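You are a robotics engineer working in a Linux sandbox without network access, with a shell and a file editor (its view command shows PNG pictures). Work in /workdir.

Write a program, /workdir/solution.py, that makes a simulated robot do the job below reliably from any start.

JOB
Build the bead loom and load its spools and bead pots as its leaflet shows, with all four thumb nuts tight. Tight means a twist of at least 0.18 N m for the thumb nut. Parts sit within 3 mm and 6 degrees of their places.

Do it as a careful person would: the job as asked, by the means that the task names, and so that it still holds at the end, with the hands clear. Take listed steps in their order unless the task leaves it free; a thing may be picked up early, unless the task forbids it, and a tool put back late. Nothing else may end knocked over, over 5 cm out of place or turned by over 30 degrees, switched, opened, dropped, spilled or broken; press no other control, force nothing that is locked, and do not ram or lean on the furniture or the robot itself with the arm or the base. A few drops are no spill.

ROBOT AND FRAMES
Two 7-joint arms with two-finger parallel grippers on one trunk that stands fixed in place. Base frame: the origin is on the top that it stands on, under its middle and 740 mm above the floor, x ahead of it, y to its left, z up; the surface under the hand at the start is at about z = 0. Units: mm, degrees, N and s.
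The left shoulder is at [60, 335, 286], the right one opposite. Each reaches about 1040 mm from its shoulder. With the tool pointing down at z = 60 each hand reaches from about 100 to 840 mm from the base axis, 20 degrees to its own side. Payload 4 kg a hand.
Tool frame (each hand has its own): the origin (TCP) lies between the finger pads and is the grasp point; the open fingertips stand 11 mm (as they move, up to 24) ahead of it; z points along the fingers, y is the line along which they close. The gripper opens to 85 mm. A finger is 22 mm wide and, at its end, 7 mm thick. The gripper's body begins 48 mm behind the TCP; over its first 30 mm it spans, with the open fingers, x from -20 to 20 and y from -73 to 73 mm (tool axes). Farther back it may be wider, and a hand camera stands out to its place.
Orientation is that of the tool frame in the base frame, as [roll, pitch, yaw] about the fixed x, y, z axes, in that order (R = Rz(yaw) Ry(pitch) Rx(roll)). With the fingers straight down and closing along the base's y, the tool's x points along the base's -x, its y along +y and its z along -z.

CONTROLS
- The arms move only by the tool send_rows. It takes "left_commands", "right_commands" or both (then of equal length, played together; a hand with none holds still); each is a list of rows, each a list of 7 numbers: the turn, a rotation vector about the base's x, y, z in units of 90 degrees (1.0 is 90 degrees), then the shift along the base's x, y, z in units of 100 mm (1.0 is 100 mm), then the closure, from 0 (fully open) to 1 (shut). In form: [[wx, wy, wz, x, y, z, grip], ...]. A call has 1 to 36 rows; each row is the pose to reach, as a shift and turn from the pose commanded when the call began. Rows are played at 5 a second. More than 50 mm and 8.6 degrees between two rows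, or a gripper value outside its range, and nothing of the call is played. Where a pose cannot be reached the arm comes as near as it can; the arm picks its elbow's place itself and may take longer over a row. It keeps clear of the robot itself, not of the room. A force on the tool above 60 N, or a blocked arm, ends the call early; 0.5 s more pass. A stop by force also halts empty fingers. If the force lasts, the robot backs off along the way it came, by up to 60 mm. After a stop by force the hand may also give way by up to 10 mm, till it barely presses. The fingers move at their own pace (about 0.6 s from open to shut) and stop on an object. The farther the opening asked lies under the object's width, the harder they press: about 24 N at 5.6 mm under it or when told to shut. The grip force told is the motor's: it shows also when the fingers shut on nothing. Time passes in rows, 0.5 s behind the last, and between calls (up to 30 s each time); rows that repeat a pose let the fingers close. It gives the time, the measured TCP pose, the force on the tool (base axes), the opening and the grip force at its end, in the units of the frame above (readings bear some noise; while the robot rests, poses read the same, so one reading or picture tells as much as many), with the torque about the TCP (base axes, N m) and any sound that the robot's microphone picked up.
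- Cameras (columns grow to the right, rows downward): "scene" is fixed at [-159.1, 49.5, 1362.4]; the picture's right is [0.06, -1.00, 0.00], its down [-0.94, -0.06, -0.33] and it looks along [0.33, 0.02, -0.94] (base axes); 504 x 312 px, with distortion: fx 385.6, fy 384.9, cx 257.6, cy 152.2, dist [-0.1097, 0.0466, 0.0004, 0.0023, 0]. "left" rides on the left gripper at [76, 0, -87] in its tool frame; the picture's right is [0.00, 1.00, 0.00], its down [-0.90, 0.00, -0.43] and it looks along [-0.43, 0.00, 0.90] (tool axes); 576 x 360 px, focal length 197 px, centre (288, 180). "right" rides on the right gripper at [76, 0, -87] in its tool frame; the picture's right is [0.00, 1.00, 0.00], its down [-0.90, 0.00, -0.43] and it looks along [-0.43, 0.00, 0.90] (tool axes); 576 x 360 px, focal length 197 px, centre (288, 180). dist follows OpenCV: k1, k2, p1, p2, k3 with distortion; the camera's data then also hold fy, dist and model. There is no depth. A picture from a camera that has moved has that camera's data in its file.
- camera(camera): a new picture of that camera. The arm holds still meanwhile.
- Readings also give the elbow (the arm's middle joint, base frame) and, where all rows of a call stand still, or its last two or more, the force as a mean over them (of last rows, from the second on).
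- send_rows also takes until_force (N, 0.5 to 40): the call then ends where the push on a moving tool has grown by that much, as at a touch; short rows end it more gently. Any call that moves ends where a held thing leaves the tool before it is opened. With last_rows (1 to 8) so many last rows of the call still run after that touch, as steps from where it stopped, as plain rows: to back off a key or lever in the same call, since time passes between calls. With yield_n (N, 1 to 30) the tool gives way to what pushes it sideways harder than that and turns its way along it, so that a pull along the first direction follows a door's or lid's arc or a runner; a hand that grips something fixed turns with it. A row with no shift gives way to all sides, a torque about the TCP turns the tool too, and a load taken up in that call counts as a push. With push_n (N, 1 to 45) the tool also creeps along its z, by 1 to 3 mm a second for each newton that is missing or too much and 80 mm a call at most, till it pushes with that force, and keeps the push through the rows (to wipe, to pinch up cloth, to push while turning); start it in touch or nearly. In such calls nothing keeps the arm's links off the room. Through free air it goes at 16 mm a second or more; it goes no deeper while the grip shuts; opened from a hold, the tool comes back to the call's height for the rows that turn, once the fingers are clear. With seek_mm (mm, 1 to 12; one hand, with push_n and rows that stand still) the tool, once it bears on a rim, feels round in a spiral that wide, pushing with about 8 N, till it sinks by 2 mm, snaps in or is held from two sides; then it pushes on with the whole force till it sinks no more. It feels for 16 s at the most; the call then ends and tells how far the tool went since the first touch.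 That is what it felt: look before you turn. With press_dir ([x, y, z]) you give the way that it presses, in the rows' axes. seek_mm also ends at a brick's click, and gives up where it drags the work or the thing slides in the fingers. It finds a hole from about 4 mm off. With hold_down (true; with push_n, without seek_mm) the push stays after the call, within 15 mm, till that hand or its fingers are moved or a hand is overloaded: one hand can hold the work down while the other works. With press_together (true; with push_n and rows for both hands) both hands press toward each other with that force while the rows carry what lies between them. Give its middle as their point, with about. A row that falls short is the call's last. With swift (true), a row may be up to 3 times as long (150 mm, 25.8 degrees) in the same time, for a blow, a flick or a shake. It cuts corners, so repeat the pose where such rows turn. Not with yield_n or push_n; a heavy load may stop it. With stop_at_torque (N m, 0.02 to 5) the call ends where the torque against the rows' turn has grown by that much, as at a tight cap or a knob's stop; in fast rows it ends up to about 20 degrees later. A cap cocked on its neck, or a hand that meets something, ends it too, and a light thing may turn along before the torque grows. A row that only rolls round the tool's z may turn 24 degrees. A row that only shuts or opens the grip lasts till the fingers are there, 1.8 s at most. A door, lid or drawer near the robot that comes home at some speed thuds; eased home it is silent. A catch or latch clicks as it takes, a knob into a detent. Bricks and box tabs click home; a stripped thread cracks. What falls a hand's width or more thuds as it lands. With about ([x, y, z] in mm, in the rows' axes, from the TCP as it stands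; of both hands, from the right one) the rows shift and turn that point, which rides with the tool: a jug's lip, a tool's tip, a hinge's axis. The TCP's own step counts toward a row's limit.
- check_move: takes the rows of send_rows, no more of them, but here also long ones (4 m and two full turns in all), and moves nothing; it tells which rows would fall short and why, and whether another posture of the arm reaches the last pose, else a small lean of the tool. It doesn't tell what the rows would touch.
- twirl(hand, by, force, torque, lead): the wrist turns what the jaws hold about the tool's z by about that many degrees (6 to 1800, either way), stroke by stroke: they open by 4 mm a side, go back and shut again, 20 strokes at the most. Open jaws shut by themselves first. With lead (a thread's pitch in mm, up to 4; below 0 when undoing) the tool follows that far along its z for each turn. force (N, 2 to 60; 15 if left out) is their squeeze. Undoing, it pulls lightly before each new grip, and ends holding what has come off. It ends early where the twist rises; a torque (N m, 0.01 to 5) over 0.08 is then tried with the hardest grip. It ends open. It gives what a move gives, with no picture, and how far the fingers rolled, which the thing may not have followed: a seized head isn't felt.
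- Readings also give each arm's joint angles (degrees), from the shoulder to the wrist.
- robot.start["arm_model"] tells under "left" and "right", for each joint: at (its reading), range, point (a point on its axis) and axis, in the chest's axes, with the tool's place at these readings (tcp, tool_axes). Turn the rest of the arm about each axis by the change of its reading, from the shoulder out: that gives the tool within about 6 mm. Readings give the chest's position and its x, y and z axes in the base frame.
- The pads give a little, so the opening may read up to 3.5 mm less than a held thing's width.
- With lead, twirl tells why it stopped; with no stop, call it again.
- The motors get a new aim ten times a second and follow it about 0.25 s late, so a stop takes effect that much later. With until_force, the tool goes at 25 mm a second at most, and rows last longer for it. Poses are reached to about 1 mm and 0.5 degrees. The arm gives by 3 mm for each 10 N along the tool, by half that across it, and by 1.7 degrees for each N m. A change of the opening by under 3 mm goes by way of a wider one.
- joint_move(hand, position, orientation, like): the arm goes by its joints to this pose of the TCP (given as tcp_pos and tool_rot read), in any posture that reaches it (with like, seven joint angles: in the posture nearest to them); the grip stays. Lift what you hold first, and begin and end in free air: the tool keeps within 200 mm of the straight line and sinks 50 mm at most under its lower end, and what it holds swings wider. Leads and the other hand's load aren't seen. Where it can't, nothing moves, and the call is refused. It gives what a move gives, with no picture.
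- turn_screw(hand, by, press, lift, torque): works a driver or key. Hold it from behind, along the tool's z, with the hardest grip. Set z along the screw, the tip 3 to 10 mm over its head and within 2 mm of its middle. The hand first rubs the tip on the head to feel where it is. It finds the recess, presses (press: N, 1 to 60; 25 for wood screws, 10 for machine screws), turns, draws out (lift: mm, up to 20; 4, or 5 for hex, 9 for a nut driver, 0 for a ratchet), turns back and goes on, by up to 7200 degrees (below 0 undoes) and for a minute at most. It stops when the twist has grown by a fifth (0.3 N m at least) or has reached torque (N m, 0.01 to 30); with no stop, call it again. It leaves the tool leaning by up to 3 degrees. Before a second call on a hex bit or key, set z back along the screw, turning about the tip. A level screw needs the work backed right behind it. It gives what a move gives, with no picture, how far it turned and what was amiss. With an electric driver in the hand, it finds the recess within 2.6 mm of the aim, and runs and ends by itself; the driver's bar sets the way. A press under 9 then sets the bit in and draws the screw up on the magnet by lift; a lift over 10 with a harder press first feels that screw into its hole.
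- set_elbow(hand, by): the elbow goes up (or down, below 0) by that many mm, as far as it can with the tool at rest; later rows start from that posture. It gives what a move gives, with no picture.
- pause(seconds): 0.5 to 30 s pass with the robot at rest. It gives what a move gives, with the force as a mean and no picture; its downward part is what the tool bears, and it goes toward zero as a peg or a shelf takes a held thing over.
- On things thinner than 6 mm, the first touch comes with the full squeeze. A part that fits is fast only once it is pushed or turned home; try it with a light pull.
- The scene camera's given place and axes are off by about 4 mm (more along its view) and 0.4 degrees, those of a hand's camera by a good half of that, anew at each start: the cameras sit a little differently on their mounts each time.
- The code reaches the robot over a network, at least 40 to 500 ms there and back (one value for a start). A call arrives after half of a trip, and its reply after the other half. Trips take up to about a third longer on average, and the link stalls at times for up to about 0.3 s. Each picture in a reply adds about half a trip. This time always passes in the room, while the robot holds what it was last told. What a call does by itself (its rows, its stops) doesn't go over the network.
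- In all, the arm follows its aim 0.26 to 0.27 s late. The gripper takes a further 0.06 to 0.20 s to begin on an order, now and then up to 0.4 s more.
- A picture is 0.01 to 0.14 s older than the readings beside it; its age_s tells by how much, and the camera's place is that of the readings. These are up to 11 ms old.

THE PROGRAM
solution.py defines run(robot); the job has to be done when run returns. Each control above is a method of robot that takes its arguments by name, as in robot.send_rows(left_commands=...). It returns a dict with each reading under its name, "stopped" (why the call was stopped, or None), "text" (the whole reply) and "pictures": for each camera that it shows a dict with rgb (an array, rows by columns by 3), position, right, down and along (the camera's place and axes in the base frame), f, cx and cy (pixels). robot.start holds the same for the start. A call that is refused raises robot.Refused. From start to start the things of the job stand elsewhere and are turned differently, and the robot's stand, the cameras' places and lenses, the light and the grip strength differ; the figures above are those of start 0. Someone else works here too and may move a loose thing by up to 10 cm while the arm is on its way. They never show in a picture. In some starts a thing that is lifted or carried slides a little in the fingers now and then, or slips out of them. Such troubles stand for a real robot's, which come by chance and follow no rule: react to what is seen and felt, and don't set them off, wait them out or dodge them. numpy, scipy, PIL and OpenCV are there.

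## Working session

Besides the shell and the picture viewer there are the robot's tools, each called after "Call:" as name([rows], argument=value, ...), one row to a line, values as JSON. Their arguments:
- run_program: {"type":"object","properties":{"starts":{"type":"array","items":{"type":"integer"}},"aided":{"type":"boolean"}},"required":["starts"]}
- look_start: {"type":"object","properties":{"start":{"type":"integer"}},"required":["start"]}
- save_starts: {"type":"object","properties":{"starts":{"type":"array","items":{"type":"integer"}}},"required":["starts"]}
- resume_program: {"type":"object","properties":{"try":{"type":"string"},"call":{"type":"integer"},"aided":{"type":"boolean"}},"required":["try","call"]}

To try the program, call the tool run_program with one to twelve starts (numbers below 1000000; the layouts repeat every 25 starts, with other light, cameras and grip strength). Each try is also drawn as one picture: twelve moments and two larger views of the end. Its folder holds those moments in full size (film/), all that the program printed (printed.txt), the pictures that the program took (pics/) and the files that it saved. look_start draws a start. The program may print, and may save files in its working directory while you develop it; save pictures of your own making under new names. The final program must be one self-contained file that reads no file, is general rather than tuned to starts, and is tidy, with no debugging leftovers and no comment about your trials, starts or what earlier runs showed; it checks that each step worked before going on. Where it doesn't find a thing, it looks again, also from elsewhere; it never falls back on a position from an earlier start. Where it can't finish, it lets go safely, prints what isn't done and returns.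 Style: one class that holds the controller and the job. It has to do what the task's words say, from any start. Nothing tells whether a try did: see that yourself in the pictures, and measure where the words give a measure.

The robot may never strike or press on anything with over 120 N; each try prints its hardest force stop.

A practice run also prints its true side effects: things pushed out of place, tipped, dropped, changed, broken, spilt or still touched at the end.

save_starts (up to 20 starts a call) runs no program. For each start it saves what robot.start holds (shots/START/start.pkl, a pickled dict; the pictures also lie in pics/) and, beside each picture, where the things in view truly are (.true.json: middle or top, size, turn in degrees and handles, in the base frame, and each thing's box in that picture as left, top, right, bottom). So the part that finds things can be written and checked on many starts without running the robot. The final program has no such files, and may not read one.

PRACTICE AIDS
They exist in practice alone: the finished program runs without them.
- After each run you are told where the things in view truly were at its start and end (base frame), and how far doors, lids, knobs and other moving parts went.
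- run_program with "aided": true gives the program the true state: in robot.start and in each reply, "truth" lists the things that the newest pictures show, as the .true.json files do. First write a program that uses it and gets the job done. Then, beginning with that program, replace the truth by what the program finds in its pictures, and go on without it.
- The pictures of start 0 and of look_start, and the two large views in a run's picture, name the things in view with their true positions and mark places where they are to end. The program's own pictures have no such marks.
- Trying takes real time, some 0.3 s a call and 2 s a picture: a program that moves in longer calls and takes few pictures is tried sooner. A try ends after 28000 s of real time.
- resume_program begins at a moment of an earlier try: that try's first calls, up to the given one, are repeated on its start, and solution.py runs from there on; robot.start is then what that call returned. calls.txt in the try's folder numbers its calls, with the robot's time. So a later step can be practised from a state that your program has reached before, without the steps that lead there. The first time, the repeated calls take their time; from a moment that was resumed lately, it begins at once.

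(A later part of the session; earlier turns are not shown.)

```bash
cd /workdir; cat src/f_find.py src/g_grip.py
```

```text
# ---------------------------------------------------------------- finding things

CELL, LAYER = 2.5, 4.0
SURE, LIKELY = 0.52, 0.4        # scores at which a thing counts as found: anywhere, and on a close look
GLIMPSED = 0.3                  # and at which one picture confirms a known thing
GLARE = np.log(255)
TONES = np.array([[1 / 3, 1, 0], [1 / 3, -1, 1], [1 / 3, 0, -1]], np.float32)


def mat_tint(views, corner, otherwise):
    """The green mat's colour in these views, which all other colours are told from."""
    cells = grid(corner[0] - span(8, MAT[0] - 8, 10), corner[1] - span(8, MAT[1] - 8, 10), [0])
    tones = [np.zeros((0, 3))]
    for view in views:
        pixels, _, clear = sighted(view, cells)
        tones.append(light_at(view, pixels)[clear] @ TONES)
    tones = np.vstack(tones)
    tones = tones[(np.abs(tones[:, 1] + 0.04) < 0.11) & (tones[:, 0] > 3.8)]
    return np.median(tones, 0) if len(tones) > 100 else otherwise


def likeness(view, light, stuff):
    """How much these pixel values look like the stuff, from 0 to 1."""
    mean, spread = np.array(COLOURS[stuff], np.float32)
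    apart = light @ (TONES / spread) - ((view.arm.tint + mean) / spread).astype(np.float32)
    return 1 / (1 + (np.einsum('...k,...k', apart, apart) / 5) ** 2)


def table_maps(views, cells):
    """What the views agree on in level layers over the table round the cells. Layers are made as they are needed."""
    low, high = cells.min(0) - 30, cells.max(0) + 30
    return SimpleNamespace(views=views, xs=np.arange(low[0], high[0], CELL), ys=np.arange(low[1], high[1], CELL), layers={},
                           smooth=[np.log(cv2.GaussianBlur(view.rgb, (0, 0), 0.7) + 10) for view in views])


def map_layer(maps, level):
    """The maps at one height: of the edges' directions, and of each stuff."""
    if level not in maps.layers:
        cells = grid(maps.xs, maps.ys, [level * LAYER]).astype(np.float32)
        sums, total = np.zeros((2 + len(COLOURS), len(cells)), np.float32), np.zeros(len(cells), np.float32)
        for view, light in zip(maps.views, maps.smooth):
            distance = norm(cells - view.camera[:3, 3].astype(np.float32))
            shown = np.flatnonzero(distance < 520)
            shown = shown[sighted(view, cells[shown])[2]]
            if len(shown):
                around = cells[shown] + 1.5 * np.array([X, -X, Y, -Y])[:, None]
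                values = sample(light, project(view.camera, around)[0])
                dx, dy = values[0] - values[1], values[2] - values[3]
                xx, yy, xy = (np.einsum('nk,nk->n', a, b) for a, b in ((dx, dx), (dy, dy), (dx, dy)))
                weight = (250 / np.maximum(distance[shown], 200)) ** 3
                edges = [(xx - yy) / (xx + yy + 0.03), 2 * xy / (xx + yy + 0.03)]
                mean = values.mean(0)
                sums[:, shown] += weight * np.array(edges + [likeness(view, mean, stuff) for stuff in COLOURS])
                total[shown] += weight
        means = (sums / (total + 0.1)).reshape(-1, len(maps.xs), len(maps.ys))
        maps.layers[level] = dict(zip(['along y', 'aslant', *COLOURS], means))
    return maps.layers[level]


def weighted_sum(maps, name, points, weights):
    """The sum of a map's values at the points, for every shift of the points from cell to cell."""
    total = np.zeros((len(maps.xs), len(maps.ys)), np.float32)
    rows, columns = total.shape
    for (i, j, level), weight in zip(np.round(points / (CELL, CELL, LAYER)).astype(int), weights):
        if abs(i) < rows and abs(j) < columns:
            source = map_layer(maps, max(level, 0))[name][max(i, 0):rows + min(i, 0), max(j, 0):columns + min(j, 0)]
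            total[max(-i, 0):rows + min(-i, 0), max(-j, 0):columns + min(-j, 0)] += np.float32(weight) * source
    return total


def likely_poses(maps, kind, rest, count):
    """The places and headings at which a thing lying in this way matches the maps best."""
    item, above = thing(kind, rest), np.array([0.1, 0.1, 400])
    points, along = outline(item, above)
    level = np.flatnonzero(np.abs(along[:, 2]) < 0.7)
    level = level[np.linspace(0, len(level) - 1, min(len(level), 60)).astype(int)]
    points, heading = points[level], np.arctan2(along[level, 1], along[level, 0])
    patches = {stuff: spots[::len(spots) // 8 + 1] for stuff, spots in top_patches(item).items()}
    if SHAPES[kind].round and abs(rest[2, 2]) > 0.99:
        yaws = [0]
    else:
        yaws = span(0, 360, np.degrees(4 / SHAPES[kind].radius))[:-1]
        if any(np.allclose(rest @ flip, spin(180) @ rest, atol=0.1) for flip in SHAPES[kind].flips):
            yaws = yaws[yaws < 180]
    best, best_yaw = np.zeros((2, len(maps.xs), len(maps.ys)), np.float32)
    for yaw in yaws:
        turned, double = carry(spin(yaw), points), 2 * (heading + np.radians(yaw))
        edges = (weighted_sum(maps, 'along y', turned, -np.cos(double) / len(points))
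                 + weighted_sum(maps, 'aslant', turned, -np.sin(double) / len(points)))
        colour = sum(weighted_sum(maps, stuff, carry(spin(yaw), spots), np.full(len(spots), 1 / len(spots)))
                     for stuff, spots in patches.items()) / len(patches)
        score = colour * (edges + 0.1)
        best_yaw[score > best] = yaw
        best = np.maximum(best, score)
    i, j = np.nonzero((best == ndimage.maximum_filter(best, 7)) & (best > 0.04))
    order = np.argsort(-best[i, j])[:count]
    return [(best[a, b], pose((maps.xs[a], maps.ys[b], 0), (0, 0, best_yaw[a, b])) @ rest) for a, b in zip(i[order], j[order])]


def odd_spots(maps):
    """Places where something lies that is neither a mat nor wood."""
    layer = map_layer(maps, 1)
    seen = sum(layer[stuff] for stuff in COLOURS)
    plain = layer['mat'] + layer['grey mat'] + layer['wood']
    i, j = np.nonzero(ndimage.binary_opening(plain < 0.2 * seen, np.ones((2, 2))))
    return np.c_[maps.xs[i], maps.ys[j]]


def top_patches(item):
    """For each stuff, points just under the thing's surface where it shows from above."""
    model = SHAPES[item.kind]
    cloud = cloud_of(item)
    step = max(model.radius / 30, 1)
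    spots = grid(*(span(cloud[:, k].min(), cloud[:, k].max(), step) for k in (0, 1)), [0])
    eye = np.array([0.1, 0.1, 1e4])
    depth = depth_of(item, eye, spots - eye, 1.5)
    spots[:, 2] = eye[2] * (1 - depth.min(0))
    stuffs = np.array([s.stuff for s in model.solids])[depth.argmin(0)]
    shown = np.isfinite(spots[:, 2])
    return {stuff: spots[shown & (stuffs == stuff)] for stuff in set(stuffs[shown])
            if np.sum(shown & (stuffs == stuff)) > 0.03 * shown.sum()}


def colour_match(item, views, others):
    """How well the thing's colours agree with the pictures, from 0 to 1."""
    model = SHAPES[item.kind]
    cloud = cloud_of(item)
    stuffs = np.array([s.stuff for s in model.solids])
    found = {}
    for view in views:
        eye, pixels = view.camera[:3, 3], project(view.camera, cloud)[0].clip(0, SIZE)
        step = max(np.sqrt(np.ptp(pixels, axis=0).prod() / 900), 1)
        rays = pixel_rays(view.camera, grid(*(span(pixels[:, k].min(), pixels[:, k].max(), step) for k in (0, 1))))
        depth = depth_of(item, eye, rays, 0.8)
        hit = np.isfinite(depth.min(0))
        points, solid = eye + rays[hit] * depth.min(0)[hit, None], depth.argmin(0)[hit]
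        pixels, _, clear = sighted(view, points)
        clear &= ~hidden_by(others, eye, points, -1.0)
        for stuff in set(stuffs[solid[clear]]):
            light = light_at(view, pixels[clear & (stuffs[solid] == stuff)])
            glare = 0.6 * (light[:, 0] > GLARE) * (stuff == 'brass')
            found.setdefault(stuff, []).extend(np.maximum(likeness(view, light, stuff), glare))
    share = np.sqrt([len(values) for values in found.values()])
    return float(np.prod([np.mean(values) + 0.02 for values in found.values()] ** (share / share.sum()))) if found else 0.0


def judged(item, views, others, spread=LYING, **options):
    """The thing fitted to its best views, with a score from 0 to 1 for being there."""
    views = best_views(item, views, 6)
    others = [o for o in others if o is not item]
    item = fit(item, views, others, spread, **options)
    item.colour = colour_match(item, views, others) if item.seen else 0.0
    item.score = item.support * np.sqrt(item.colour)
    return item


def overlap(a, b):
    """Whether two things take up the same room."""
    if norm(middle_of(a) - middle_of(b)) > SHAPES[a.kind].radius + SHAPES[b.kind].radius:
        return False
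    return any(inside(SHAPES[q.kind].solids, carry(inverse(q.pose) @ p.pose, SHAPES[p.kind].core)).mean() > 0.2
               for p, q in ((a, b), (b, a)))


def tilt_from(rest, where):
    """The angle between the sides that are up in two poses of a thing."""
    return np.degrees(np.arccos(np.clip(rest[2, :3] @ where[2, :3], -1, 1)))


def resting(item):
    """The thing laid flat on the table, the rack or the base if it nearly lies so, else None."""
    model = SHAPES[item.kind]
    for rest, variant in product(model.rests, variants(item.kind, item.pose)):
        if tilt_from(rest, variant) < 11:
            turn = variant[:3, :3] @ rest[:3, :3].T
            where = spin(np.degrees(np.arctan2(turn[1, 0] - turn[0, 1], turn[0, 0] + turn[1, 1]))) @ rest
            shift = middle_of(item) - carry(where, [model.middle])[0]
            for floor in (0, 14, 18):
                if abs(shift[2] - floor) < 3.5:
                    return thing(item.kind, pose((shift[0], shift[1], floor)) @ where)
    return None


def settled(item, views, others):
    """The thing fitted in the way that it lies: flat on something, or else leaning."""
    model, others = SHAPES[item.kind], [other for other in others if other is not item]
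    starts, flats = [item], [resting(item) or item]
    if model.round and len(model.flips) == 1:
        widest = max(model.solids, key=lambda s: s.half[0] ** 2 * min(s.half[2], 10))
        starts.append(thing(item.kind, item.pose @ pose(2 * widest.centre, (0, 180, 0))))
        flats.append(resting(thing(item.kind, item.pose @ pose(2 * model.middle, (0, 180, 0)))))
    found = [judged(start, views, others, LOOSE) for start in starts]
    for leaning in found:
        flats.append(resting(leaning))
        leaning.score -= (0.12 if flats[-1] else 0.04) + max(-1.5 - cloud_of(leaning)[:, 2].min(), 0) / 20
    found += [judged(flat, views, others) for flat in flats if flat]
    return max(found, key=lambda t: t.score + model.upended * (t.pose[2, 2] < -0.95))


def all_rests(kind):
    """The ways in which a thing may lie or lean, on the table or on something low."""
    return [raised(rest, lift) for rest in SHAPES[kind].rests + SHAPES[kind].leans for lift in (0, 8, 16)]


def proposals(maps, kind, rests, known):
    """Things of this kind that the maps suggest, the likeliest first."""
    poses = sorted((p for rest in rests for p in likely_poses(maps, kind, rest, 40)), key=lambda p: -p[0])
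    items = (thing(kind, where) for _, where in poses)
    return (t for t in items if not any(overlap(t, other) for other in known))


def find_things(maps, wanted, known, guesses, least):
    """Looks in the maps for the wanted number of each kind; first as they usually lie, then in any way and where
    they are guessed to be. Returns those that score over least, and the doubtful ones, the likeliest first."""
    found = []

    def choose(candidates, least):
        for item in sorted(candidates, key=lambda t: -t.score):
            lacking = wanted[item.kind] - sum(t.kind == item.kind for t in found)
            if item.score > least and lacking > 0 and not any(overlap(item, t) for t in known + found):
                found.append(item)

    def propose(kind, rests, count):
        return islice(proposals(maps, kind, rests, known + found), count)

    for kind in sorted(+wanted, key=lambda k: -SHAPES[k].radius):
        candidates = [judged(t, maps.views, known + found) for t in propose(kind, SHAPES[kind].rests[:1], wanted[kind] + 6)]
        choose([settled(t, maps.views, known + found) for t in candidates if t.score > LIKELY], SURE)
    candidates = []
    for kind, count in (wanted - Counter(t.kind for t in found)).items():
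        candidates += [settled(t, maps.views, known + found)
                       for t in [*propose(kind, all_rests(kind), 30 * count), *(t for t in guesses if t.kind == kind)]]
    choose(candidates, least)
    doubtful = [t for t in candidates if t.score > 0.25 and not any(overlap(t, other) for other in known + found)]
    return found, sorted(doubtful, key=lambda t: -t.score)


# ---------------------------------------------------------------- grips

STEEPEST = 64                           # the most that the hand leans from straight down
MARGINS = (1.5, 3, 5, 8)                # room beside the hand
MARGIN_COSTS = np.array([np.inf, 5, 2, 0.5, 0])
RELIEF_REACH = 230
STAGING = 8                             # the cost of setting a part down and taking it anew
DROPS = (0, 3, 8)                       # how high over the table it may be let go

# How the open hand may stand to its grip: (wider than the part by, off its middle by, leaning by, turned by).
SQUARELY = [(extra, 0, 0, 0) for extra in (17, 11, 7)]
ASKEW = [(extra, aside, lean, turn) for extra, aside in ((17, 0), (11, 0), (5, 0), (28, 0), (26, 8), (26, -8), (42, 16), (42, -16))
         for lean in (0, 10, -10, 20, -20) for turn in (0, 20, -20) if abs(lean * aside) < 200]


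@cache
def grips_of(kind):
    """The ways to hold a part: the tool's pose in the part's frame, the point held (in the tool's),
    the part's width there, how unsure the hold is, and whether it is exact enough for seating the part."""
    model, found = SHAPES[kind], []
    sites = [(site, min(rank, 1), True) for rank, site in enumerate(model.grips)] + [(site, 3, False) for site in model.lifts]
    for (point, axis, width, depth), rank, exact in sites:
        angles = [0] if model.round and axis[2] else range(0, 360, 15)
        sides = [1] if model.round and not axis[2] else [1, -1]
        offsets = [(aside, deep, (aside != 0) + (deep < depth)) for aside in (0, -7, 7) for deep in {depth, min(depth, 4)}]
        for angle, side, (aside, deep, cost) in product(angles, sides, offsets + [(-9, 2, 6), (9, 2, 6)]):
            ahead = pose(turn=axis * angle)[:3, :3] @ (Y if axis[0] else X)
            tool, held = pose(point), np.array([aside, 0, fingertip(width) - deep])
            tool[:3, :3] = np.c_[np.cross(side * axis, ahead), side * axis, ahead]
            tool = tool @ pose(-held)
            if box_distance(hand_boxes(width, width), carry(inverse(tool), model.cloud)).min() > -0.6:
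                found.append(SimpleNamespace(tool=tool, held=held, width=width, cost=rank + cost, exact=exact))
    return found


def awkwardness(tools):
    """What it costs to come at a part with these tool poses: the hand's lean, and the slope along which it closes."""
    lean = np.degrees(np.arccos(np.clip(-tools[..., 2, 2], -1, 1)))
    slope = np.degrees(np.arcsin(np.clip(np.abs(tools[..., 2, 1]), 0, 1)))
    return np.where((lean < STEEPEST) & (slope < 50), (lean / 20) ** 2 + (slope / 9) ** 2, np.inf)


def lowest(tools, points):
    return (tools[..., 2, :3] @ points.T).min(-1) + tools[..., 2, 3]


@cache
def layings(kind):
    """The poses in which a part may be let go over the table, each with about what it costs to get it upright from there."""
    model, grips = SHAPES[kind], grips_of(kind)

    def handiness(where):
        tools = variants(kind, where)[:, None] @ np.array([grip.tool for grip in grips])
        floors = [lowest(tools[:, k], hand_points(grip.width, grip.width + 7)) for k, grip in enumerate(grips)]
        return np.where(np.transpose(floors) > 2, awkwardness(tools), np.inf).min(0)

    releases = [(np.argmin([tilt_from(rest, where) for rest in model.rests]), raised(where, drop), 2 * drop)
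                for where, drop in product(model.rests + model.tips, DROPS)]
    takes = np.array([handiness(rest) for rest in model.rests]) + [STAGING + grip.cost for grip in grips]
    moves = np.full((len(model.rests),) * 2, np.inf)
    for end, where, cost in releases:
        moves[end] = np.minimum(moves[end], cost + (takes + handiness(where)).min(1))
    left = np.minimum(dijkstra(moves, indices=0), 300)
    return [(where, cost + left[end]) for end, where, cost in releases]


def relief(middle, items, discs=(), walls=(np.inf, np.inf)):
    """How high the hand has to stay round a place, mm by mm, for each of the margins."""
    low = np.floor(middle[:2]) - RELIEF_REACH
    heights = np.zeros((2 * RELIEF_REACH,) * 2, np.float32)
    for x, y, z, radius in sorted(discs, key=lambda disc: disc[2] + disc[3]):
        cv2.circle(heights, (int(y - low[1]), int(x - low[0])), int(round(radius)), float(z + radius), -1)
    for item in items:
        cloud = cloud_of(item)[:, :2] - low
        (i0, j0), (i1, j1) = np.clip([cloud.min(0) - 1, cloud.max(0) + 2], 0, len(heights)).astype(int)
        if i0 < i1 and j0 < j1:
            eye = np.array([*middle[:2], 1e7])
            spots = grid(low[0] + np.arange(i0, i1) + 0.5, low[1] + np.arange(j0, j1) + 0.5, [0])
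            tops = eye[2] * (1 - depth_of(item, eye, spots - eye).min(0))
            heights[i0:i1, j0:j1] = np.maximum(heights[i0:i1, j0:j1], tops.reshape(i1 - i0, j1 - j0))
    i, j = np.clip(walls - low, 0, len(heights)).astype(int)
    heights[i:] = heights[:, j:] = 1e4
    brushes = [(np.hypot(*np.mgrid[-8:9, -8:9]) <= margin).astype(np.uint8) for margin in MARGINS]
    return SimpleNamespace(low=low, maps=np.stack([cv2.dilate(heights, brush) + 2 for brush in brushes], -1))


def side_rooms(ground, item, shifts, above=4):
    """How far a part on the table stays from all that is higher than above, if it is moved by each of the shifts;
    below 0 where it lies under something."""
    free = ground.maps[..., 0] < above + 2
    room = ndimage.distance_transform_edt(free) - ndimage.distance_transform_edt(~free)
    i, j = np.clip(cloud_of(item)[::3, :2] + shifts[:, None, :2] - ground.low, 0, len(room) - 1).astype(int).T
    return room[i, j].min(0)


@cache
def pushers():
    """Poses of the shut hand in which its fingertips hover just over the origin."""
    found = []
    for lean, way, roll in grid((0, 15, 30, 45, 58), range(0, 360, 30), range(0, 360, 45)):
        if lean or not way:
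            tool = spin(way) @ pitch(lean) @ spin(roll) @ DOWN
            points = carry(tool, hand_points(0, 0))
            tips = points[points[:, 2] < points[:, 2].min() + 8]
            found.append(pose((*-(tips.min(0) + tips.max(0))[:2] / 2, 2.6 - tips[:, 2].min())) @ tool)
    return np.array(found)


def margins_kept(ground, tools, points):
    """For each tool pose, how many of the margins the hand's points keep as they come straight down to it."""
    kept = np.full(len(tools), len(MARGINS))
    for some in (points[::23], points[::5], points):
        for batch in np.array_split(np.flatnonzero(kept), len(some) * np.count_nonzero(kept) // 400000 + 1):
            x, y, z = np.moveaxis(carry(tools[batch], some), -1, 0)
            i, j = (np.clip(v - start, 0, len(ground.maps) - 1).astype(int) for v, start in zip((x, y), ground.low))
            kept[batch] = (z[..., None] > ground.maps[i, j]).all(1).sum(1)
    return kept
```

```bash
cd /workdir; cat src/m_class.py src/n_search.py
```

```text
class LoomBuilder:
    """The controller and the job."""

    def __init__(self, robot):
        self.robot = robot
        self.reply = robot.start
        self.arms = {hand: self.describe_arm(hand) for hand in ('left', 'right')}
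        self.stand = stand_balls(self.arms.values())
        self.corner = None          # the green mat's far left corner
        self.base = None            # the loom's base
        self.things = []            # all that has been found: the base, the rack and the parts
        self.leaflets = []
        self.clutter = np.zeros((0, 4))
        self.views = []             # the pictures of the first look round
        self.turned = Counter()     # for each stud, how far the fingers have turned its nut
        self.tight = set()          # the studs whose nuts are tight
        self.failures = []          # the arms and tool poses with which something went wrong

    # ------------------------------------------------------------ readings and plain moves

    def describe_arm(self, hand):
        model = self.robot.start['arm_model'][hand]
        arm = SimpleNamespace(hand=hand, chest=np.array(self.reply['chest position'], float), mount=MOUNT,
                              calibrated=False, tint=np.array([4.75, -0.03, 0.18]), parked=False, closure=0.0, held=None,
                              refusals=[],
                              **{key: np.array(model[key], float)
                                 for key in ('at', 'range', 'point', 'axis', 'tcp', 'tool_axes')})
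        arm.axis /= norm(arm.axis)[:, None]
        arm.clockwise = np.sign(arm.axis[6] @ arm.tool_axes[2])
        arm.aim = self.tool(arm)
        return arm

    def other(self, arm):
        return self.arms['right' if arm.hand == 'left' else 'left']

    def tool(self, arm):
        m = pose(self.reply[arm.hand + '_tcp_pos'])
        m[:3, :3] = Rotation.from_euler('xyz', self.reply[arm.hand + '_tool_rot'], degrees=True).as_matrix()
        return m

    def joints(self, arm):
        return np.array(self.reply[arm.hand + '_joint angles'], float)

    def gap(self, arm):
        return float(np.clip(self.reply[arm.hand + '_finger_gap'], 0, 85))

    def rows_to(self, arm, target, step):
        turn, shift = turn_between(arm.aim, target), target[:3, 3] - arm.aim[:3, 3]
        count = int(np.clip(np.ceil(max(norm(shift) / step, norm(turn) / 5)), 1, 34))
        return {arm.hand + '_commands': [[*map(float, min(i / count, 1) * np.r_[turn / 90, shift / 100]), arm.closure]
                                         for i in range(1, count + 2)]}

    def can_slide(self, arm, target):
        return 'fall short' not in self.robot.check_move(**self.rows_to(arm, target, 25))['text']

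    def arrived(self, arm, target):
        """Whether the last move ended at its target; if not, the next one starts from where the tool is."""
        reached = not self.reply['stopped'] and norm(self.tool(arm)[:3, 3] - target[:3, 3]) < 5
        arm.aim = target if reached else self.tool(arm)
        return reached

    def slide(self, arm, target, step=25.0, **guard):
        """Moves the tool on a straight line. Returns whether it got there."""
        self.reply = self.robot.send_rows(**self.rows_to(arm, target, step), **guard)
        return self.arrived(arm, target)

    def creep(self, arm, target, force=5):
        """Slides slowly, and stops at a touch."""
        return self.slide(arm, target, step=5, until_force=force)

    def settle(self, arm, target, tolerance=0.6):
        """Takes out what the joints' friction has left between the tool and its target."""
        for _ in range(3):
            miss = target[:3, 3] - self.tool(arm)[:3, 3]
            if norm(miss * (1, 1, 0.7)) < tolerance:
                break
            if not self.creep(arm, pose(0.7 * miss) @ arm.aim):
                break
        arm.aim = pose(target[:3, 3] - arm.aim[:3, 3]) @ arm.aim

    def rise(self, arm):
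        """Lifts the hand, and what it holds, straight up to where it can travel."""
        for _ in range(2):
            height = TRAVEL - lowest(self.tool(arm), corners(self.carried_boxes(arm)))
            if height < 10 or self.slide(arm, raised(arm.aim, height)):
                break

    def set_gap(self, arm, gap):
        arm.closure = float(np.clip(1 - gap / 85, 0, 1))
        self.reply = self.robot.send_rows(**{arm.hand + '_commands': [[0.0] * 6 + [arm.closure]] * 2})
        if self.reply['stopped']:
            arm.aim = self.tool(arm)

    # ------------------------------------------------------------ keeping clear

    def obstacles(self, but=None):
        """Balls for all that stands on the table, and for the leaflets."""
        return np.vstack([balls(cloud_of(t), 0.3) for t in self.things if t is not but]
                         + [balls(cloud_of(t), 3) for t in self.leaflets] + [self.clutter])

    def wall_room(self, points):
        return (self.corner + WALLS - points[..., :2]).min(-1)

    def hand_room(self, tools, boxes, obstacles):
        """How far the hand stays from the walls, the stand and the obstacles at each tool pose."""
        outline = carry(tools, corners(boxes))
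        room = self.wall_room(outline).min(1) - 3
        low, high = outline.min(1), outline.max(1)
        obstacles = np.vstack([obstacles, self.stand + (0, 0, 0, 4)])
        reach = obstacles[:, 3:] + 15
        obstacles = obstacles[((obstacles[:, :3] > low.min(0) - reach) & (obstacles[:, :3] < high.max(0) + reach)).all(1)]
        reach = obstacles[:, 3:] + 15
        for i in np.flatnonzero(room > 0):
            near = obstacles[((obstacles[:, :3] > low[i] - reach) & (obstacles[:, :3] < high[i] + reach)).all(1)]
            local = (near[:, :3] - tools[i, :3, 3]) @ tools[i, :3, :3]
            room[i] = (box_distance(boxes, local) - near[:, 3]).min(initial=min(room[i], 15))
        return room

    def arm_room(self, arm, joints, obstacles, other_joints):
        """How far the arm's links stay from everything else, for each row of joint angles."""
        links = arm_balls(arm, joints)
        room = (self.wall_room(links) - links[..., 3]).min(1)
        room = np.minimum(room, (links[..., 2] - links[..., 3]).min(1) - 15)
        own = norm(self.stand[:, :2] - (arm.chest + arm.point[0])[:2]) < 1
        other = self.other(arm)
        other_hand = carry(forward(other, other_joints)[0][0], grid((-30, 50), [0], (-110, -50)).tolist() + [(0, 0, 0)])
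        shunned = self.stand + np.outer(np.abs(self.stand[:, 1]) > 100, (0, 0, 0, 11))
        robot = np.vstack([shunned[~own], arm_balls(other, other_joints)[0], balls(other_hand, 65)])
        for group, which in ((robot, links), (self.stand[own], links[:, 12:])):
            gaps = norm(which[:, :, None, :3] - group[:, :3]) - which[:, :, None, 3] - group[:, 3]
            room = np.minimum(room, gaps.min((1, 2)) - 15)
        low = links[..., 2] - links[..., 3] < obstacles[:, 2].max() + 20
        if low.any():
            gaps = np.full(low.shape, np.inf)
            gaps[low] = KDTree(obstacles[:, :3]).query(links[low][:, :3], distance_upper_bound=90)[0] - links[low][:, 3]
            room = np.minimum(room, gaps.min(1) - 3)
        return room

    def carried_boxes(self, arm):
        """The hand as it is now, with what it holds."""
        boxes = hand_boxes(self.gap(arm), self.gap(arm))
        if arm.held is None:
            return boxes
        cloud = carry(arm.held.grip, SHAPES[arm.held.kind].cloud)
        cloud[:, 1] = np.abs(cloud[:, 1])
        return np.vstack([boxes, [[(cloud[:, 0].min(), 0, cloud[:, 2].min()), cloud.max(0)]]])

    def way_is_clear(self, arm, a, b, obstacles):
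        """Whether the arm can go straight from the joint angles a to b."""
        if any(np.abs([a, b] - refused).max() < 10 for refused in arm.refusals):
            return False
        joints = np.linspace(a, b, int(np.abs(b - a).max() / 4) + 3)
        tools = forward(arm, joints)[0]
        path = tools[:, :3, 3]
        line = np.linspace(path[0], path[-1], 30)
        if norm(path[:, None] - line).min(1).max() > 170 or path[:, 2].min() < line[:, 2].min() - 35:
            return False
        boxes = self.carried_boxes(arm)
        room = np.minimum(self.hand_room(tools, boxes, obstacles),
                          self.arm_room(arm, joints, obstacles, self.joints(self.other(arm))))
        room = np.minimum(room, carry(tools, corners(boxes))[..., 2].min(1) - 90)
        progress = np.linspace(0, 1, len(room)) * np.abs(b - a).max()
        wanted = np.minimum(np.minimum(room[0] + progress / 4, room[-1] + progress[::-1] / 4), 12)
        return bool((room >= wanted - 1).all())

    def find_way(self, arm, goal):
        """Joint angles to pass on the way to the goal's, the goal's included; None if there is no way."""
        obstacles, start = self.obstacles(arm.held), self.joints(arm)
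        if self.way_is_clear(arm, start, goal, obstacles):
            return [goal]
        ends = forward(arm, [start, goal])[0]
        stops = [approach(arm, [start, goal], raised(ends, height), BUT_SWIVEL, 10) for height in (70, 160)]
        stops = [q for joints, reached in stops for q in joints[reached]]
        turn = (start[6] + goal[6]) / 2
        headings = [(heading, turn) for heading in span(*sorted((start[0], goal[0])), 50)]
        for heading, turn in {*headings, (start[0], start[6]), (goal[0], goal[6]), (0, turn), (45, turn), (-45, turn)}:
            stops += [np.array([heading, lean, 0, elbow, 0, wrist, turn]) for lean, elbow, wrist in HIGH_POSTURES]
        stops = np.array(stops)
        tools = forward(arm, stops)[0]
        roomy = np.minimum(self.hand_room(tools, self.carried_boxes(arm), obstacles),
                           self.arm_room(arm, stops, obstacles, self.joints(self.other(arm)))) > 3
        nodes = np.vstack([start, goal, stops[roomy]])
        cost = 50 + np.abs(nodes[:, None] - nodes).max(2)
        cost[0, 1] = cost[1, 0] = np.inf
        cost[np.abs(nodes[:, None, 0] - nodes[:, 0]) > 110] = np.inf
        tried = set()
        for _ in range(80):
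            before = dijkstra(cost, indices=1, return_predecessors=True)[1]
            if before[0] < 0:
                break
            way = [0]
            while way[-1] != 1:
                way.append(before[way[-1]])
            for i, j in zip(way, way[1:]):
                if (i, j) not in tried and not self.way_is_clear(arm, nodes[i], nodes[j], obstacles):
                    cost[i, j] = cost[j, i] = np.inf
                    break
                tried.add((i, j))
            else:
                return list(nodes[way[1:]])
        return None

    def swing(self, arm, joints, tool):
        """Moves the joints straight to the tool pose, in the posture nearest to these angles. Returns whether it got there."""
        try:
            self.reply = self.robot.joint_move(
                hand=arm.hand, position=tool[:3, 3].tolist(), like=joints.tolist(),
                orientation=Rotation.from_matrix(tool[:3, :3]).as_euler('xyz', degrees=True).tolist())
        except self.robot.Refused:
            arm.refusals.append(np.array([self.joints(arm), joints]))
            return False
        arm.parked = False
        return self.arrived(arm, tool)

    def travel(self, arm, joints, target=None):
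        """Takes the arm through free air to these joint angles, and its tool to the target. Returns whether it got there."""
        for _ in range(2):
            way, refusals = self.find_way(arm, joints), len(arm.refusals)
            if way is None:
                break
            tools = list(forward(arm, way)[0])
            if target is not None:
                tools[-1] = target
            if all(self.swing(arm, stop, tool) for stop, tool in zip(way, tools)):
                return True
            if len(arm.refusals) == refusals:
                break
        return False

    def parked_joints(self, arm):
        return np.array([*PARKED, np.clip(self.joints(arm)[6], -150, 150)], float)

    def park(self, arm):
        """Stands the arm up, out of the other's way."""
        if not arm.parked:
            arm.parked = self.travel(arm, self.parked_joints(arm))
        return arm.parked

    def go(self, arm, joints, target):
        return self.park(self.other(arm)) and self.travel(arm, joints, target)

    # ------------------------------------------------------------ looking

    def make_view(self, arm, picture):
        tool = self.tool(arm)
        axes = np.array([picture['right'], picture['down'], picture['along']]).T
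        tool[:3, :3] = Rotation.from_matrix(axes @ MOUNT[:3, :3].T).as_matrix()
        view = SimpleNamespace(arm=arm, tool=tool, gap=self.gap(arm), rgb=sharpened(picture['rgb']))
        self.aim_view(view)
        return view

    def aim_view(self, view):
        """Sets the view's camera pose from what is known of its mount."""
        view.camera = view.tool @ view.arm.mount
        screen = hand_screen(view.arm.mount, view.gap, 2 if view.arm.calibrated else 8)
        view.screen = screened(screen, view.camera, self.stand)

    def snap(self, arm):
        return self.make_view(arm, self.robot.camera(camera=arm.hand)['pictures'][arm.hand])

    def find_room(self):
        """Finds the mat, and with it the walls and the leaflets."""
        self.views = [self.make_view(arm, self.robot.start['pictures'][hand]) for hand, arm in self.arms.items()]
        self.corner = find_mat(self.views)
        for hand in ('left', 'right', 'left'):
            if self.corner is None:
                arm = self.arms[hand]
                self.slide(arm, raised(arm.aim, 60), until_force=8)
                self.views.append(self.snap(arm))
                self.corner = find_mat(self.views)
        if self.corner is not None:
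            self.leaflets = [t for leaflet in LEAFLETS for t in self.leaflet_places(leaflet, [-20], (-60, 60))]
        return self.corner is not None

    def leaflet_places(self, leaflet, xs, ys):
        return [thing('leaflet', pose((*self.corner + shift, 0)) @ leaflet) for shift in grid(xs, ys)]

    def table_cells(self, step, widen=0):
        """Points over the part of the table where the kit may lie."""
        x, y = self.corner
        cells = grid(span(x - 570, x + 90 + widen, step), span(y - 700 - 2 * widen, y + 15, step), [15])
        hidden = (norm(cells[:, None, :2] - self.stand[:, :2]) < self.stand[:, 3]).any(1)
        for leaflet in LEAFLETS:
            hidden |= (cells[:, 0] > x - 5) & (np.abs(cells[:, 1] - y - leaflet[1, 3]) < 220)
        return cells[~hidden]

    def look_over(self, cells, times, arms, known=(), most=14, height=195, apart=70):
        """Takes pictures until each cell has been seen from so many places that lie apart, the known views included.
        The lower the hand, the nearer they have to be."""
        low, high = cells.min(0) - 100, cells.max(0) + 100
        tools = np.array([pose((x, y, height), (0, 0, yaw)) @ pitch(tilt) @ DOWN
                          for x, y in grid(span(low[0], high[0], 85), span(low[1], high[1], 85))
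                          for yaw in (0, 90, 180, 270) for tilt in (0, -25)])
        obstacles = self.obstacles()
        tools = tools[self.hand_room(tools, hand_boxes(85, 85), obstacles) > 12]
        screen = hand_screen(MOUNT, 85, 6)
        blockers = np.vstack([self.stand[::2], obstacles[obstacles[:, 2] > 45][::25] + (0, 0, 0, 12)])

        def worth(camera):
            _, _, clear = sighted(SimpleNamespace(camera=camera, screen=screen), cells)
            rays, to_blockers = cells - camera[:3, 3], blockers[:, :3] - camera[:3, 3]
            length = norm(rays)
            ahead = rays / length[:, None] @ to_blockers.T
            blocked = (ahead < length[:, None] - 20) & (norm(to_blockers) ** 2 - ahead ** 2 < blockers[:, 3] ** 2)
            return (clear & ~blocked.any(1)) * np.clip((110 + 2 * height - length) / 130, 0, 1)

        options = []
        for arm in arms:
            joints, reached = solve_joints(arm, tools)
            reached &= np.abs(joints[:, 0]) < 110
            reached[reached] = self.arm_room(arm, joints[reached], obstacles, self.parked_joints(self.other(arm))) > 12
            options += [(arm, q, tool, worth(tool @ MOUNT)) for q, tool in zip(joints[reached], tools[reached])]
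        views = list(known)
        for _ in range(most):
            lacking = np.maximum(times - sum(worth(v.camera) for v in views), np.zeros(len(cells)))
            options = [o for o in options if all(norm((o[2] @ MOUNT - v.camera)[:3, 3]) > apart for v in views)]
            gains = np.array([np.minimum(gain, lacking) @ lacking / times for _, _, _, gain in options])
            if gains.max(initial=0) < 0.004 * len(cells):
                break
            effort = [500 + np.abs(q - self.joints(arm)).max() + 300 * arm.parked for arm, q, _, _ in options]
            arm, q, tool, _ = options.pop(np.argmax(gains / effort))
            if self.go(arm, q, tool):
                if self.gap(arm) < 80 and arm.held is None:
                    self.set_gap(arm, 85)
                views.append(self.snap(arm))
        return views[len(known):]


    # ------------------------------------------------------------ finding the kit

    def lacking(self):
        return KIT + Counter(rack=1) - Counter(t.kind for t in self.things)

    def loose(self):
        return [t for t in self.things if t.kind in KIT and t.place is None and all(t is not a.held for a in self.arms.values())]

    def empty(self, places):
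        return [place for place in places if all(t.place is not place for t in self.things)]

    def forget(self, item):
        self.things = [t for t in self.things if t is not item]

    def cells_round(self, points, radius):
        cells = self.table_cells(min(radius / 3, 30), widen=60)
        return cells[KDTree(np.atleast_2d(points)[:, :2]).query(cells[:, :2])[0] < radius]

    def calibrate(self, items):
        """Finds from the first look round how the cameras sit on the hands."""
        fit_mounts(items, self.views, self.things)
        for arm in self.arms.values():
            own = [view for view in self.views if view.arm is arm]
            arm.calibrated = sum(len(best_views(item, own, 3)) for item in items if own) > 2
        for view in self.views:
            self.aim_view(view)

    def find_kit(self):
        """Looks over the table for the base, the leaflets and the parts. Returns whether the base is there."""
        arms, cells = list(self.arms.values()), self.table_cells(30)
        for height in (195, 240):
            self.views += self.look_over(cells, 3, arms, most=22, height=height)
            for arm in arms:
                arm.tint = mat_tint([view for view in self.views if view.arm is arm], self.corner, arm.tint)
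            maps = table_maps(self.views, np.array([self.corner - MAT - 30, self.corner - 10]))
            places = likely_poses(maps, 'base', SHAPES['base'].rests[0], 1)
            if places:
                self.base = thing('base', places[0][1])
                self.things = [self.base]
                self.calibrate(self.things)
                if judged(self.base, self.views, []).score > LIKELY:
                    break
        else:
            return False
        corner = find_mat(self.views)
        self.corner = self.corner if corner is None else corner
        self.find_leaflets()
        for arm in arms:
            own = [view for view in self.views if view.arm is arm]
            self.views += self.look_over(self.cells_round(middle_of(self.base), 150), 3, [arm], own, most=3)
        self.calibrate([self.base])
        maps = table_maps(self.views, cells)
        self.find_lacking(maps)
        self.calibrate([t for t in self.things if resting(t)])
        spots = odd_spots(maps)
        spots = spots[spots[:, 1] < self.corner[1] + NEIGHBOUR]
        known = KDTree(np.vstack([cloud_of(t)[:, :2] for t in self.things]))
        self.clutter = balls(np.c_[spots, np.full(len(spots), 6)][known.query(spots)[0] > 10], 3)
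        return True

    def find_leaflets(self):
        self.leaflets, slack = [], np.array([12, 15, 1e-3, 1e-3, 1e-3, 1e-3])
        for leaflet in LEAFLETS:
            fits = [fit(t, best_views(t, self.views, 6), self.things, slack, (9, 6, 4, 2, 1.5))
                    for t in self.leaflet_places(leaflet, (-16, 0), span(-60, 60, 20))]
            best = max(fits, key=lambda t: t.support)
            self.leaflets += [thing('leaflet', pose((0, y, 0)) @ best.pose) for y in (-10, 10)]

    def find_lacking(self, maps, guesses=(), doubted=()):
        """Finds lacking things in the maps. Doubtful ones count only after a look from near by."""
        found, doubtful = find_things(maps, self.lacking(), self.things, [*guesses, *doubted], SURE)
        self.things += found
        visited = {kind: [] for kind in self.lacking()}
        for item in [*doubted, *doubtful]:
            middle, places = middle_of(item), visited.get(item.kind)
            if self.lacking()[item.kind] and len(places) < 4 and all(norm(middle - place) > 30 for place in places):
                places.append(middle)
                views = self.look_over(middle[None], 4, self.ready_arms(), most=4, height=155, apart=110)
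                self.things += find_things(table_maps(views, cloud_of(item)), self.lacking(), self.things, [item], LIKELY)[0]

    def search(self, cells):
        """Looks over the cells anew: checks the things known to lie there, and finds lacking ones."""
        views = self.look_over(cells, 3, self.ready_arms(), most=len(cells) // 30 + 6, height=175) if len(cells) else []
        if not views:
            return
        region, doubted = KDTree(cells[:, :2]), []

        def within(items):
            return [item for item in items if region.query(middle_of(item)[:2])[0] < 25]

        self.sight_base(views, search=False)
        for item in within(self.loose() + [t for t in self.things if t.kind == 'rack']):
            seen = judged(item, views, self.things, LEVEL)
            if seen.score < LIKELY or item.kind == 'nut' or not any(self.sits_in(seen, place) for place in PLACES):
                seen = settled(item, views, self.things)
            if seen.score > LIKELY:
                item.pose = seen.pose
            else:
                self.forget(item)
                doubted.append(item)
        seated = [thing(place.kind, self.base.pose @ raised(place.seat, height))
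                  for place in self.empty(PLACES) for height in span(0, place.depth + THREAD, 6)]
        self.find_lacking(table_maps(views, cells), within(seated), doubted)

    def find_again(self, kind, points):
        """Looks for a part that has gone: round the points, and then all over the table. Returns whether it was found."""
        count = self.lacking()[kind]
        for cells in (self.cells_round(points, 130), self.table_cells(30, widen=60)):
            if count:
                self.search(cells)
            if self.lacking()[kind] < count:
                return True
        return False

    def move_base(self, where):
        for item in self.things:
            if item.place:
                item.pose = where @ inverse(self.base.pose) @ item.pose
        self.base.pose = where

    def fit_base(self, where, views):
        """The base, with what is on it, fitted to the views from this pose."""
        others = [thing(t.kind, where @ inverse(self.base.pose) @ t.pose) if t.place else t for t in self.things if t is not self.base]
        return judged(thing('base', where), views, others, reaches=(6, 4, 2, 1.5, 1.5))

    def refit_base(self, where, views):
        """The base fitted from this pose, or from one near by if it fits clearly better there."""
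        seen = self.fit_base(where, views)
        if seen.score < 0.65 and seen.seen > 150:
            few = best_views(seen, views, 1)
            fits = [self.fit_base(pose(shift) @ where, few) for shift in grid(range(-20, 21, 10), range(-20, 21, 10), [0])]
            shifted = self.fit_base(max(fits, key=lambda t: t.score * np.sqrt(t.seen)).pose, views)
            if shifted.score > seen.score + 0.06 and shifted.seen > 150:
                return shifted
        return seen

    def sight_base(self, views, search=True):
        """Corrects the base's place from the views, or finds it anew if it isn't there. Returns whether it was."""
        seen = self.refit_base(self.base.pose, views)
        if seen.score > LIKELY and (search or seen.seen > 150):
            self.move_base(seen.pose)
            return True
        if search:
            cells = self.cells_round(middle_of(self.base), 250)
            views = self.look_over(cells, 2, self.ready_arms())
            places = [where for _, where in likely_poses(table_maps(views, cells), 'base', SHAPES['base'].rests[0], 3)]
            places = [where @ spin(180 * (where[:3, 0] @ self.base.pose[:3, 0] < 0)) for where in places]
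            best = max((self.refit_base(where, views) for where in [self.base.pose] + places), key=lambda t: t.score)
            if best.score > GLIMPSED:
                self.move_base(best.pose)
        return False

    def ready_arms(self):
        return [arm for arm in self.arms.values() if arm.calibrated]
```

```bash
cd /workdir; cat src/p_plan.py
```

```text
    # ------------------------------------------------------------ planning

    def site(self, item, poses, own=False):
        """The surroundings of a part that is to lie in one of these like poses; with own, it lies there now."""
        middle = middle_of(thing(item.kind, poses[0]))
        others = [t for t in self.things if t is not item] + self.leaflets
        discs = np.vstack([self.stand + (0, 0, 0, 3), self.clutter])
        return SimpleNamespace(kind=item.kind, poses=poses, obstacles=self.obstacles(item), known={},
                               ground=relief(middle, others, discs, self.corner + WALLS),
                               own=relief(middle, [item]) if own else None)

    def ways_down(self, site, grip, arms, stances=SQUARELY, sweep=0):
        """For each arm that can, the handiest way to come straight down on the part, or with it.
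        With sweep, the hand must have room to roll on clockwise by that angle."""
        square = site.poses[np.isfinite(awkwardness(site.poses @ grip.tool))]
        found = []
        for extra in {stance[0] for stance in stances}:
            skews = np.array([stance[1:] for stance in stances if stance[0] == extra], float)
            shifts = np.array([pose(grip.held + aside * Y, (lean, 0, turn)) @ pose(-grip.held) for aside, lean, turn in skews])
            tools = (square[:, None] @ grip.tool @ shifts).reshape(-1, 4, 4)
            gap = min(grip.width + extra, 85)
            cost = awkwardness(tools) + np.resize(np.abs(skews) @ (1 / 4, 1 / 10, 1 / 10), len(tools))
            checks = [(site.ground, hand_points(grip.width, gap), roll) for roll in (span(-30, sweep + 30, 30) if sweep else [0])]
            kept = np.where(np.isfinite(cost), len(MARGINS), 0)
            for ground, points, roll in checks + [(site.own, hand_points(gap, gap), 0)] * (site.own is not None):
                kept[kept > 0] = np.minimum(kept[kept > 0], margins_kept(ground, tools[kept > 0] @ spin(roll), points))
            cost += MARGIN_COSTS[kept] + max(17 - extra, 0) / 10
            found += [(cost[i], tools[i], gap) for i in np.flatnonzero(kept)]
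        best = {}
        for cost, tool, gap in sorted(found, key=lambda option: option[0]):
            best.setdefault(tuple(np.round(tool[:3, :2].ravel() * 6)), (cost, tool, gap))
        if not best:
            return {}
        cost, tools, gap = (np.repeat(column, 3, 0) for column in zip(*islice(best.values(), 30)))
        floor = lowest(tools, hand_points(grip.width, grip.width)[::3])
        tops = raised(tools, TRAVEL - np.minimum(floor, lowest(site.poses[0], SHAPES[site.kind].cloud)))
        clear = self.hand_room(tops, hand_boxes(grip.width, gap.max()), self.stand[:0]) > -4
        swivel, ways = np.resize([0, -30, 30], len(tools)), {}
        for arm in arms:
            high, reached = solve_joints(arm, tops, swivel)
            good = np.flatnonzero(reached & clear)
            if not len(good):
                continue
            high = high[good]
            low, reached = follow(arm, high, np.linspace(tops[good], tools[good], 6)[1:])
            postures = [high, low]
            if sweep:
                reached &= np.abs(low[:, 6] + sweep * arm.clockwise) < arm.range[6, 1] - 8
                postures.append(follow(arm, low, [tools[good] @ spin(angle) for angle in span(15, STROKE + 30, 15)])[0])
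            room = reached * np.min([self.arm_room(arm, joints, site.obstacles, self.parked_joints(self.other(arm)))
                                     for joints in postures], 0)
            total = (cost[good] + np.abs(swivel[good]) / 25 + np.maximum(15 - room, 0) ** 2 / 40 + 0.4 * arm.parked
                     + np.abs(high - self.joints(arm)).max(1) / 300 + self.misgivings(arm, tools[good])
                     + np.maximum(45 - high[:, 3], 0) / 10 + sweep / 100 * (low[:, 3] < 60))
            k = np.argmin(np.where(room > 0, total, np.inf))
            if room[k] > 0:
                i = good[k]
                ways[arm.hand] = SimpleNamespace(arm=arm, cost=total[k], tool=tools[i], top=tops[i], joints=high[k],
                                                 gap=gap[i], floor=floor[i])
        return ways

    def misgivings(self, arm, tools):
        """A cost for tool poses like those with which something went wrong before."""
        return 6 * sum((norm(tools[:, :3, 3] - tool[:3, 3]) < 25) & (norm(turn_between(tool, tools)) < 40)
                       for failed, tool in self.failures if failed is arm) ** 2

    def seat_target(self, place):
        poses = variants(place.kind, self.base.pose @ raised(place.seat, THREAD * (place.kind == 'nut')))
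        return SimpleNamespace(kind=place.kind, place=place, poses=poses[np.abs(poses[:, 2, 1]) < 0.01], cost=0)

    def table_targets(self, item):
        """Free places on the table to set a part down, in each way that it can lie, to take it anew."""
        model, targets = SHAPES[item.kind], []
        cells = self.table_cells(20)
        cells = cells[(np.abs(cells[:, :2] - self.corner + (220, 330)) < (180, 270)).all(1)]
        if item.moves:
            cells = cells[norm(cells - middle_of(item)) > 80]
        obstacles = self.obstacles(item)
        taken = KDTree(obstacles[obstacles[:, 2] < 100, :2])
        leeway = np.minimum(norm(cells[:, None, :2] - self.stand[:, :2]).min(1), self.wall_room(cells) + 20)
        room = np.minimum(taken.query(cells[:, :2])[0], leeway - 110)
        appeal = (np.minimum(room - model.radius, 65) + np.minimum(leeway, 260) / 4 - norm(cells[:, :2] - self.corner + (200, 400)) / 20
                  + 100 * (room > model.radius + 8))
        spots = []
        for i in np.argsort(-appeal):
            if room[i] > 22 and len(spots) < 3 and all(norm(cells[i, :2] - spot[:2]) > 100 for spot in spots):
                spots.append(cells[i] * (1, 1, 0))
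        for spot, (where, cost) in product(spots, layings(item.kind)):
            alike = model.flips + [flip @ spin(180) for flip in model.flips if model.round and abs(where[2, 2]) < 0.99]
            poses = np.array([pose(spot, (0, 0, yaw)) @ where @ flip for yaw in range(0, 360, 15) for flip in alike])
            poses = poses[taken.query(carry(poses, model.cloud[::7])[..., :2], distance_upper_bound=9)[0].min(1) > 8]
            if len(poses):
                targets.append(SimpleNamespace(kind=item.kind, place=None, poses=poses, cost=STAGING * (1 + item.moves) + cost))
        return targets

    def cheapest(self, pairs, best=None):
        """The cheapest plan to take an item to a target, of these pairs; or the given one if none is better."""
        options, sites = [], {}
        for item, target in pairs:
            grips, lying = grips_of(item.kind), variants(item.kind, item.pose)
            tools = np.array([grip.tool for grip in grips])
            least = target.cost + sum(awkwardness(poses[:, None] @ tools).min(0) for poses in (lying, target.poses))
            options += [(grip.cost + bound, item, lying, target, grip) for grip, bound in zip(grips, least)
                        if bound < np.inf and (grip.exact or not target.place)]

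        def ways(owner, item, poses, grip, stances):
            if id(owner) not in sites:
                sites[id(owner)] = self.site(item, poses, own=owner is item)
            site, key = sites[id(owner)], (id(grip), id(stances))
            if key not in site.known:
                site.known[key] = self.ways_down(site, grip, self.ready_arms(), stances)
            return site.known[key]

        for bound, item, lying, target, grip in sorted(options, key=lambda option: option[0]):
            if best and bound > 0.85 * best.cost - 0.7:
                break
            for hand, take in ways(item, item, lying, grip, SQUARELY if target.place else ASKEW).items():
                if best is None or grip.cost + target.cost + take.cost < best.cost:
                    put = ways(target, item, target.poses, grip, SQUARELY).get(hand)
                    cost = grip.cost + target.cost + take.cost + put.cost if put else np.inf
                    if cost < (best.cost if best else np.inf):
                        best = SimpleNamespace(cost=cost, item=item, grip=grip, take=take, put=put, target=target)
        return best

    def in_the_way(self, target):
        """The loose parts that lie where the target's part has to come down."""
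        cloud = carry(target.poses[0], SHAPES[target.kind].cloud)
        footprint, found = KDTree(cloud[:, :2]), []
        for item in self.loose():
            points = cloud_of(item)
            if footprint.query(points[points[:, 2] > cloud[:, 2].min(), :2])[0].min(initial=np.inf) < 3:
                found.append(item)
        return found

    def plan(self, places):
        """How to go on filling the places: straight away, by way of the table, or by first moving a part aside."""
        targets = [self.seat_target(place) for place in places]
        blockers = [self.in_the_way(target) for target in targets]
        items = [item for item in self.loose() if any(item.kind == target.kind for target in targets)]
        best = self.cheapest([(item, target) for item in items for target, parts in zip(targets, blockers)
                              if item.kind == target.kind and all(part is item for part in parts)])
        if best is None or best.cost > 11:
            best = self.cheapest([(item, target) for item in items for target in self.table_targets(item)], best)
        if best is None and items:
            wanted = np.array([middle_of(item) for item in items] + [target.poses[0][:3, 3] for target in targets])
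            near = [t for t in self.loose() if t.moves == 0 and norm(wanted - middle_of(t)).min() < 60 + SHAPES[t.kind].radius]
            best = self.cheapest([(item, target) for item in near for target in self.table_targets(item)])
        return best

    def hemmed_in(self, item):
        """Whether a part will be hard to take when its turn comes, with the loom built that far."""
        last = max(k for k, place in enumerate(PLACES) if place.kind == item.kind)
        gone = {place.kind for place in PLACES[:last]} - {item.kind}
        present = self.things
        self.things = ([t for t in present if t.place or t.kind not in gone]
                       + [thing(place.kind, self.base.pose @ place.seat) for place in self.empty(PLACES[:last + 1])])
        site = self.site(item, variants(item.kind, item.pose), own=True)
        self.things = present
        return not any(self.ways_down(site, grip, self.ready_arms()) for grip in grips_of(item.kind) if grip.cost < 4)

    def plan_ahead(self):
        """A plan to move a part to an open place before the loom beside it hems it in; None if there is no need or no way."""
        near = KDTree(cloud_of(self.base)[:, :2])
        items = [t for t in self.loose() if not t.moves and near.query(middle_of(t)[:2])[0] < 80 and self.hemmed_in(t)]
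        plan = self.cheapest([(item, target) for item in items for target in self.table_targets(item)])
        return plan if plan and plan.grip.cost < 6 else None

    def way_out(self, item):
        """The shortest level shift that takes a part on the table out from under whatever overhangs it."""
        cloud = cloud_of(item)
        ground = relief(middle_of(item), [t for t in self.things if t is not item], self.stand[np.abs(self.stand[:, 1]) < 100] + (0, 0, 0, 3))
        shifts = np.array(sorted(grid(range(-80, 81, 4), range(-80, 81, 4), [0]), key=norm))
        if cloud[:, 2].min() > 3 or side_rooms(ground, item, shifts[:1], cloud[:, 2].max() + 3)[0] > -2.5:
            return shifts[0]
        return shifts[np.argmax(side_rooms(ground, item, shifts) > 2)]

    def plan_push(self, item):
        """A way down behind a part on the table, with the shift that pushes it to more open ground; None if there is none."""
        site, ways, lengths = self.site(item, [item.pose], own=True), [], np.arange(0, 131, 10)
        shut = SimpleNamespace(tool=np.eye(4), held=np.zeros(3), width=0)
        for heading in range(0, 360, 15):
            frame = pose(middle_of(item) * (1, 1, 0), (0, 0, heading))
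            ahead, local = frame[:3, 0], carry(inverse(frame), cloud_of(item))
            rooms = side_rooms(site.ground, item, np.outer(lengths, ahead))
            gains = np.minimum(rooms, 45) + np.minimum(side_rooms(site.ground, item, np.outer(lengths, ahead), 45), 80) / 2
            gains -= gains[0] + lengths / 20
            gains *= np.minimum.accumulate(rooms) > min(rooms[0], 2) - 2
            if gains.max() < 3 or rooms[0] < -9 or local[:, 2].min() > 3:
                continue
            behind = local[np.abs(local[:, 1]) < 18, 0].min() - 19
            site.poses = np.vstack([frame @ pose((behind, aside, 0)) @ pushers() for aside in (0, -5, 5, -10, 10)])
            for k, length in enumerate(lengths[:gains.argmax() + 1] + 10):
                site.poses = site.poses[margins_kept(site.ground, pose(length * ahead) @ site.poses, hand_points(0, 0)) > 0]
                if not len(site.poses):
                    break
                if gains[k] > max(3, *gains[:k + 1] - 0.1):
                    for way in self.ways_down(site, shut, self.ready_arms(), [(0, 0, 0, 0)]).values():
                        way.shift, way.cost = length * ahead, way.cost - gains[k] / 2
                        ways.append(way)
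        return min(ways, key=lambda way: way.cost, default=None)
```

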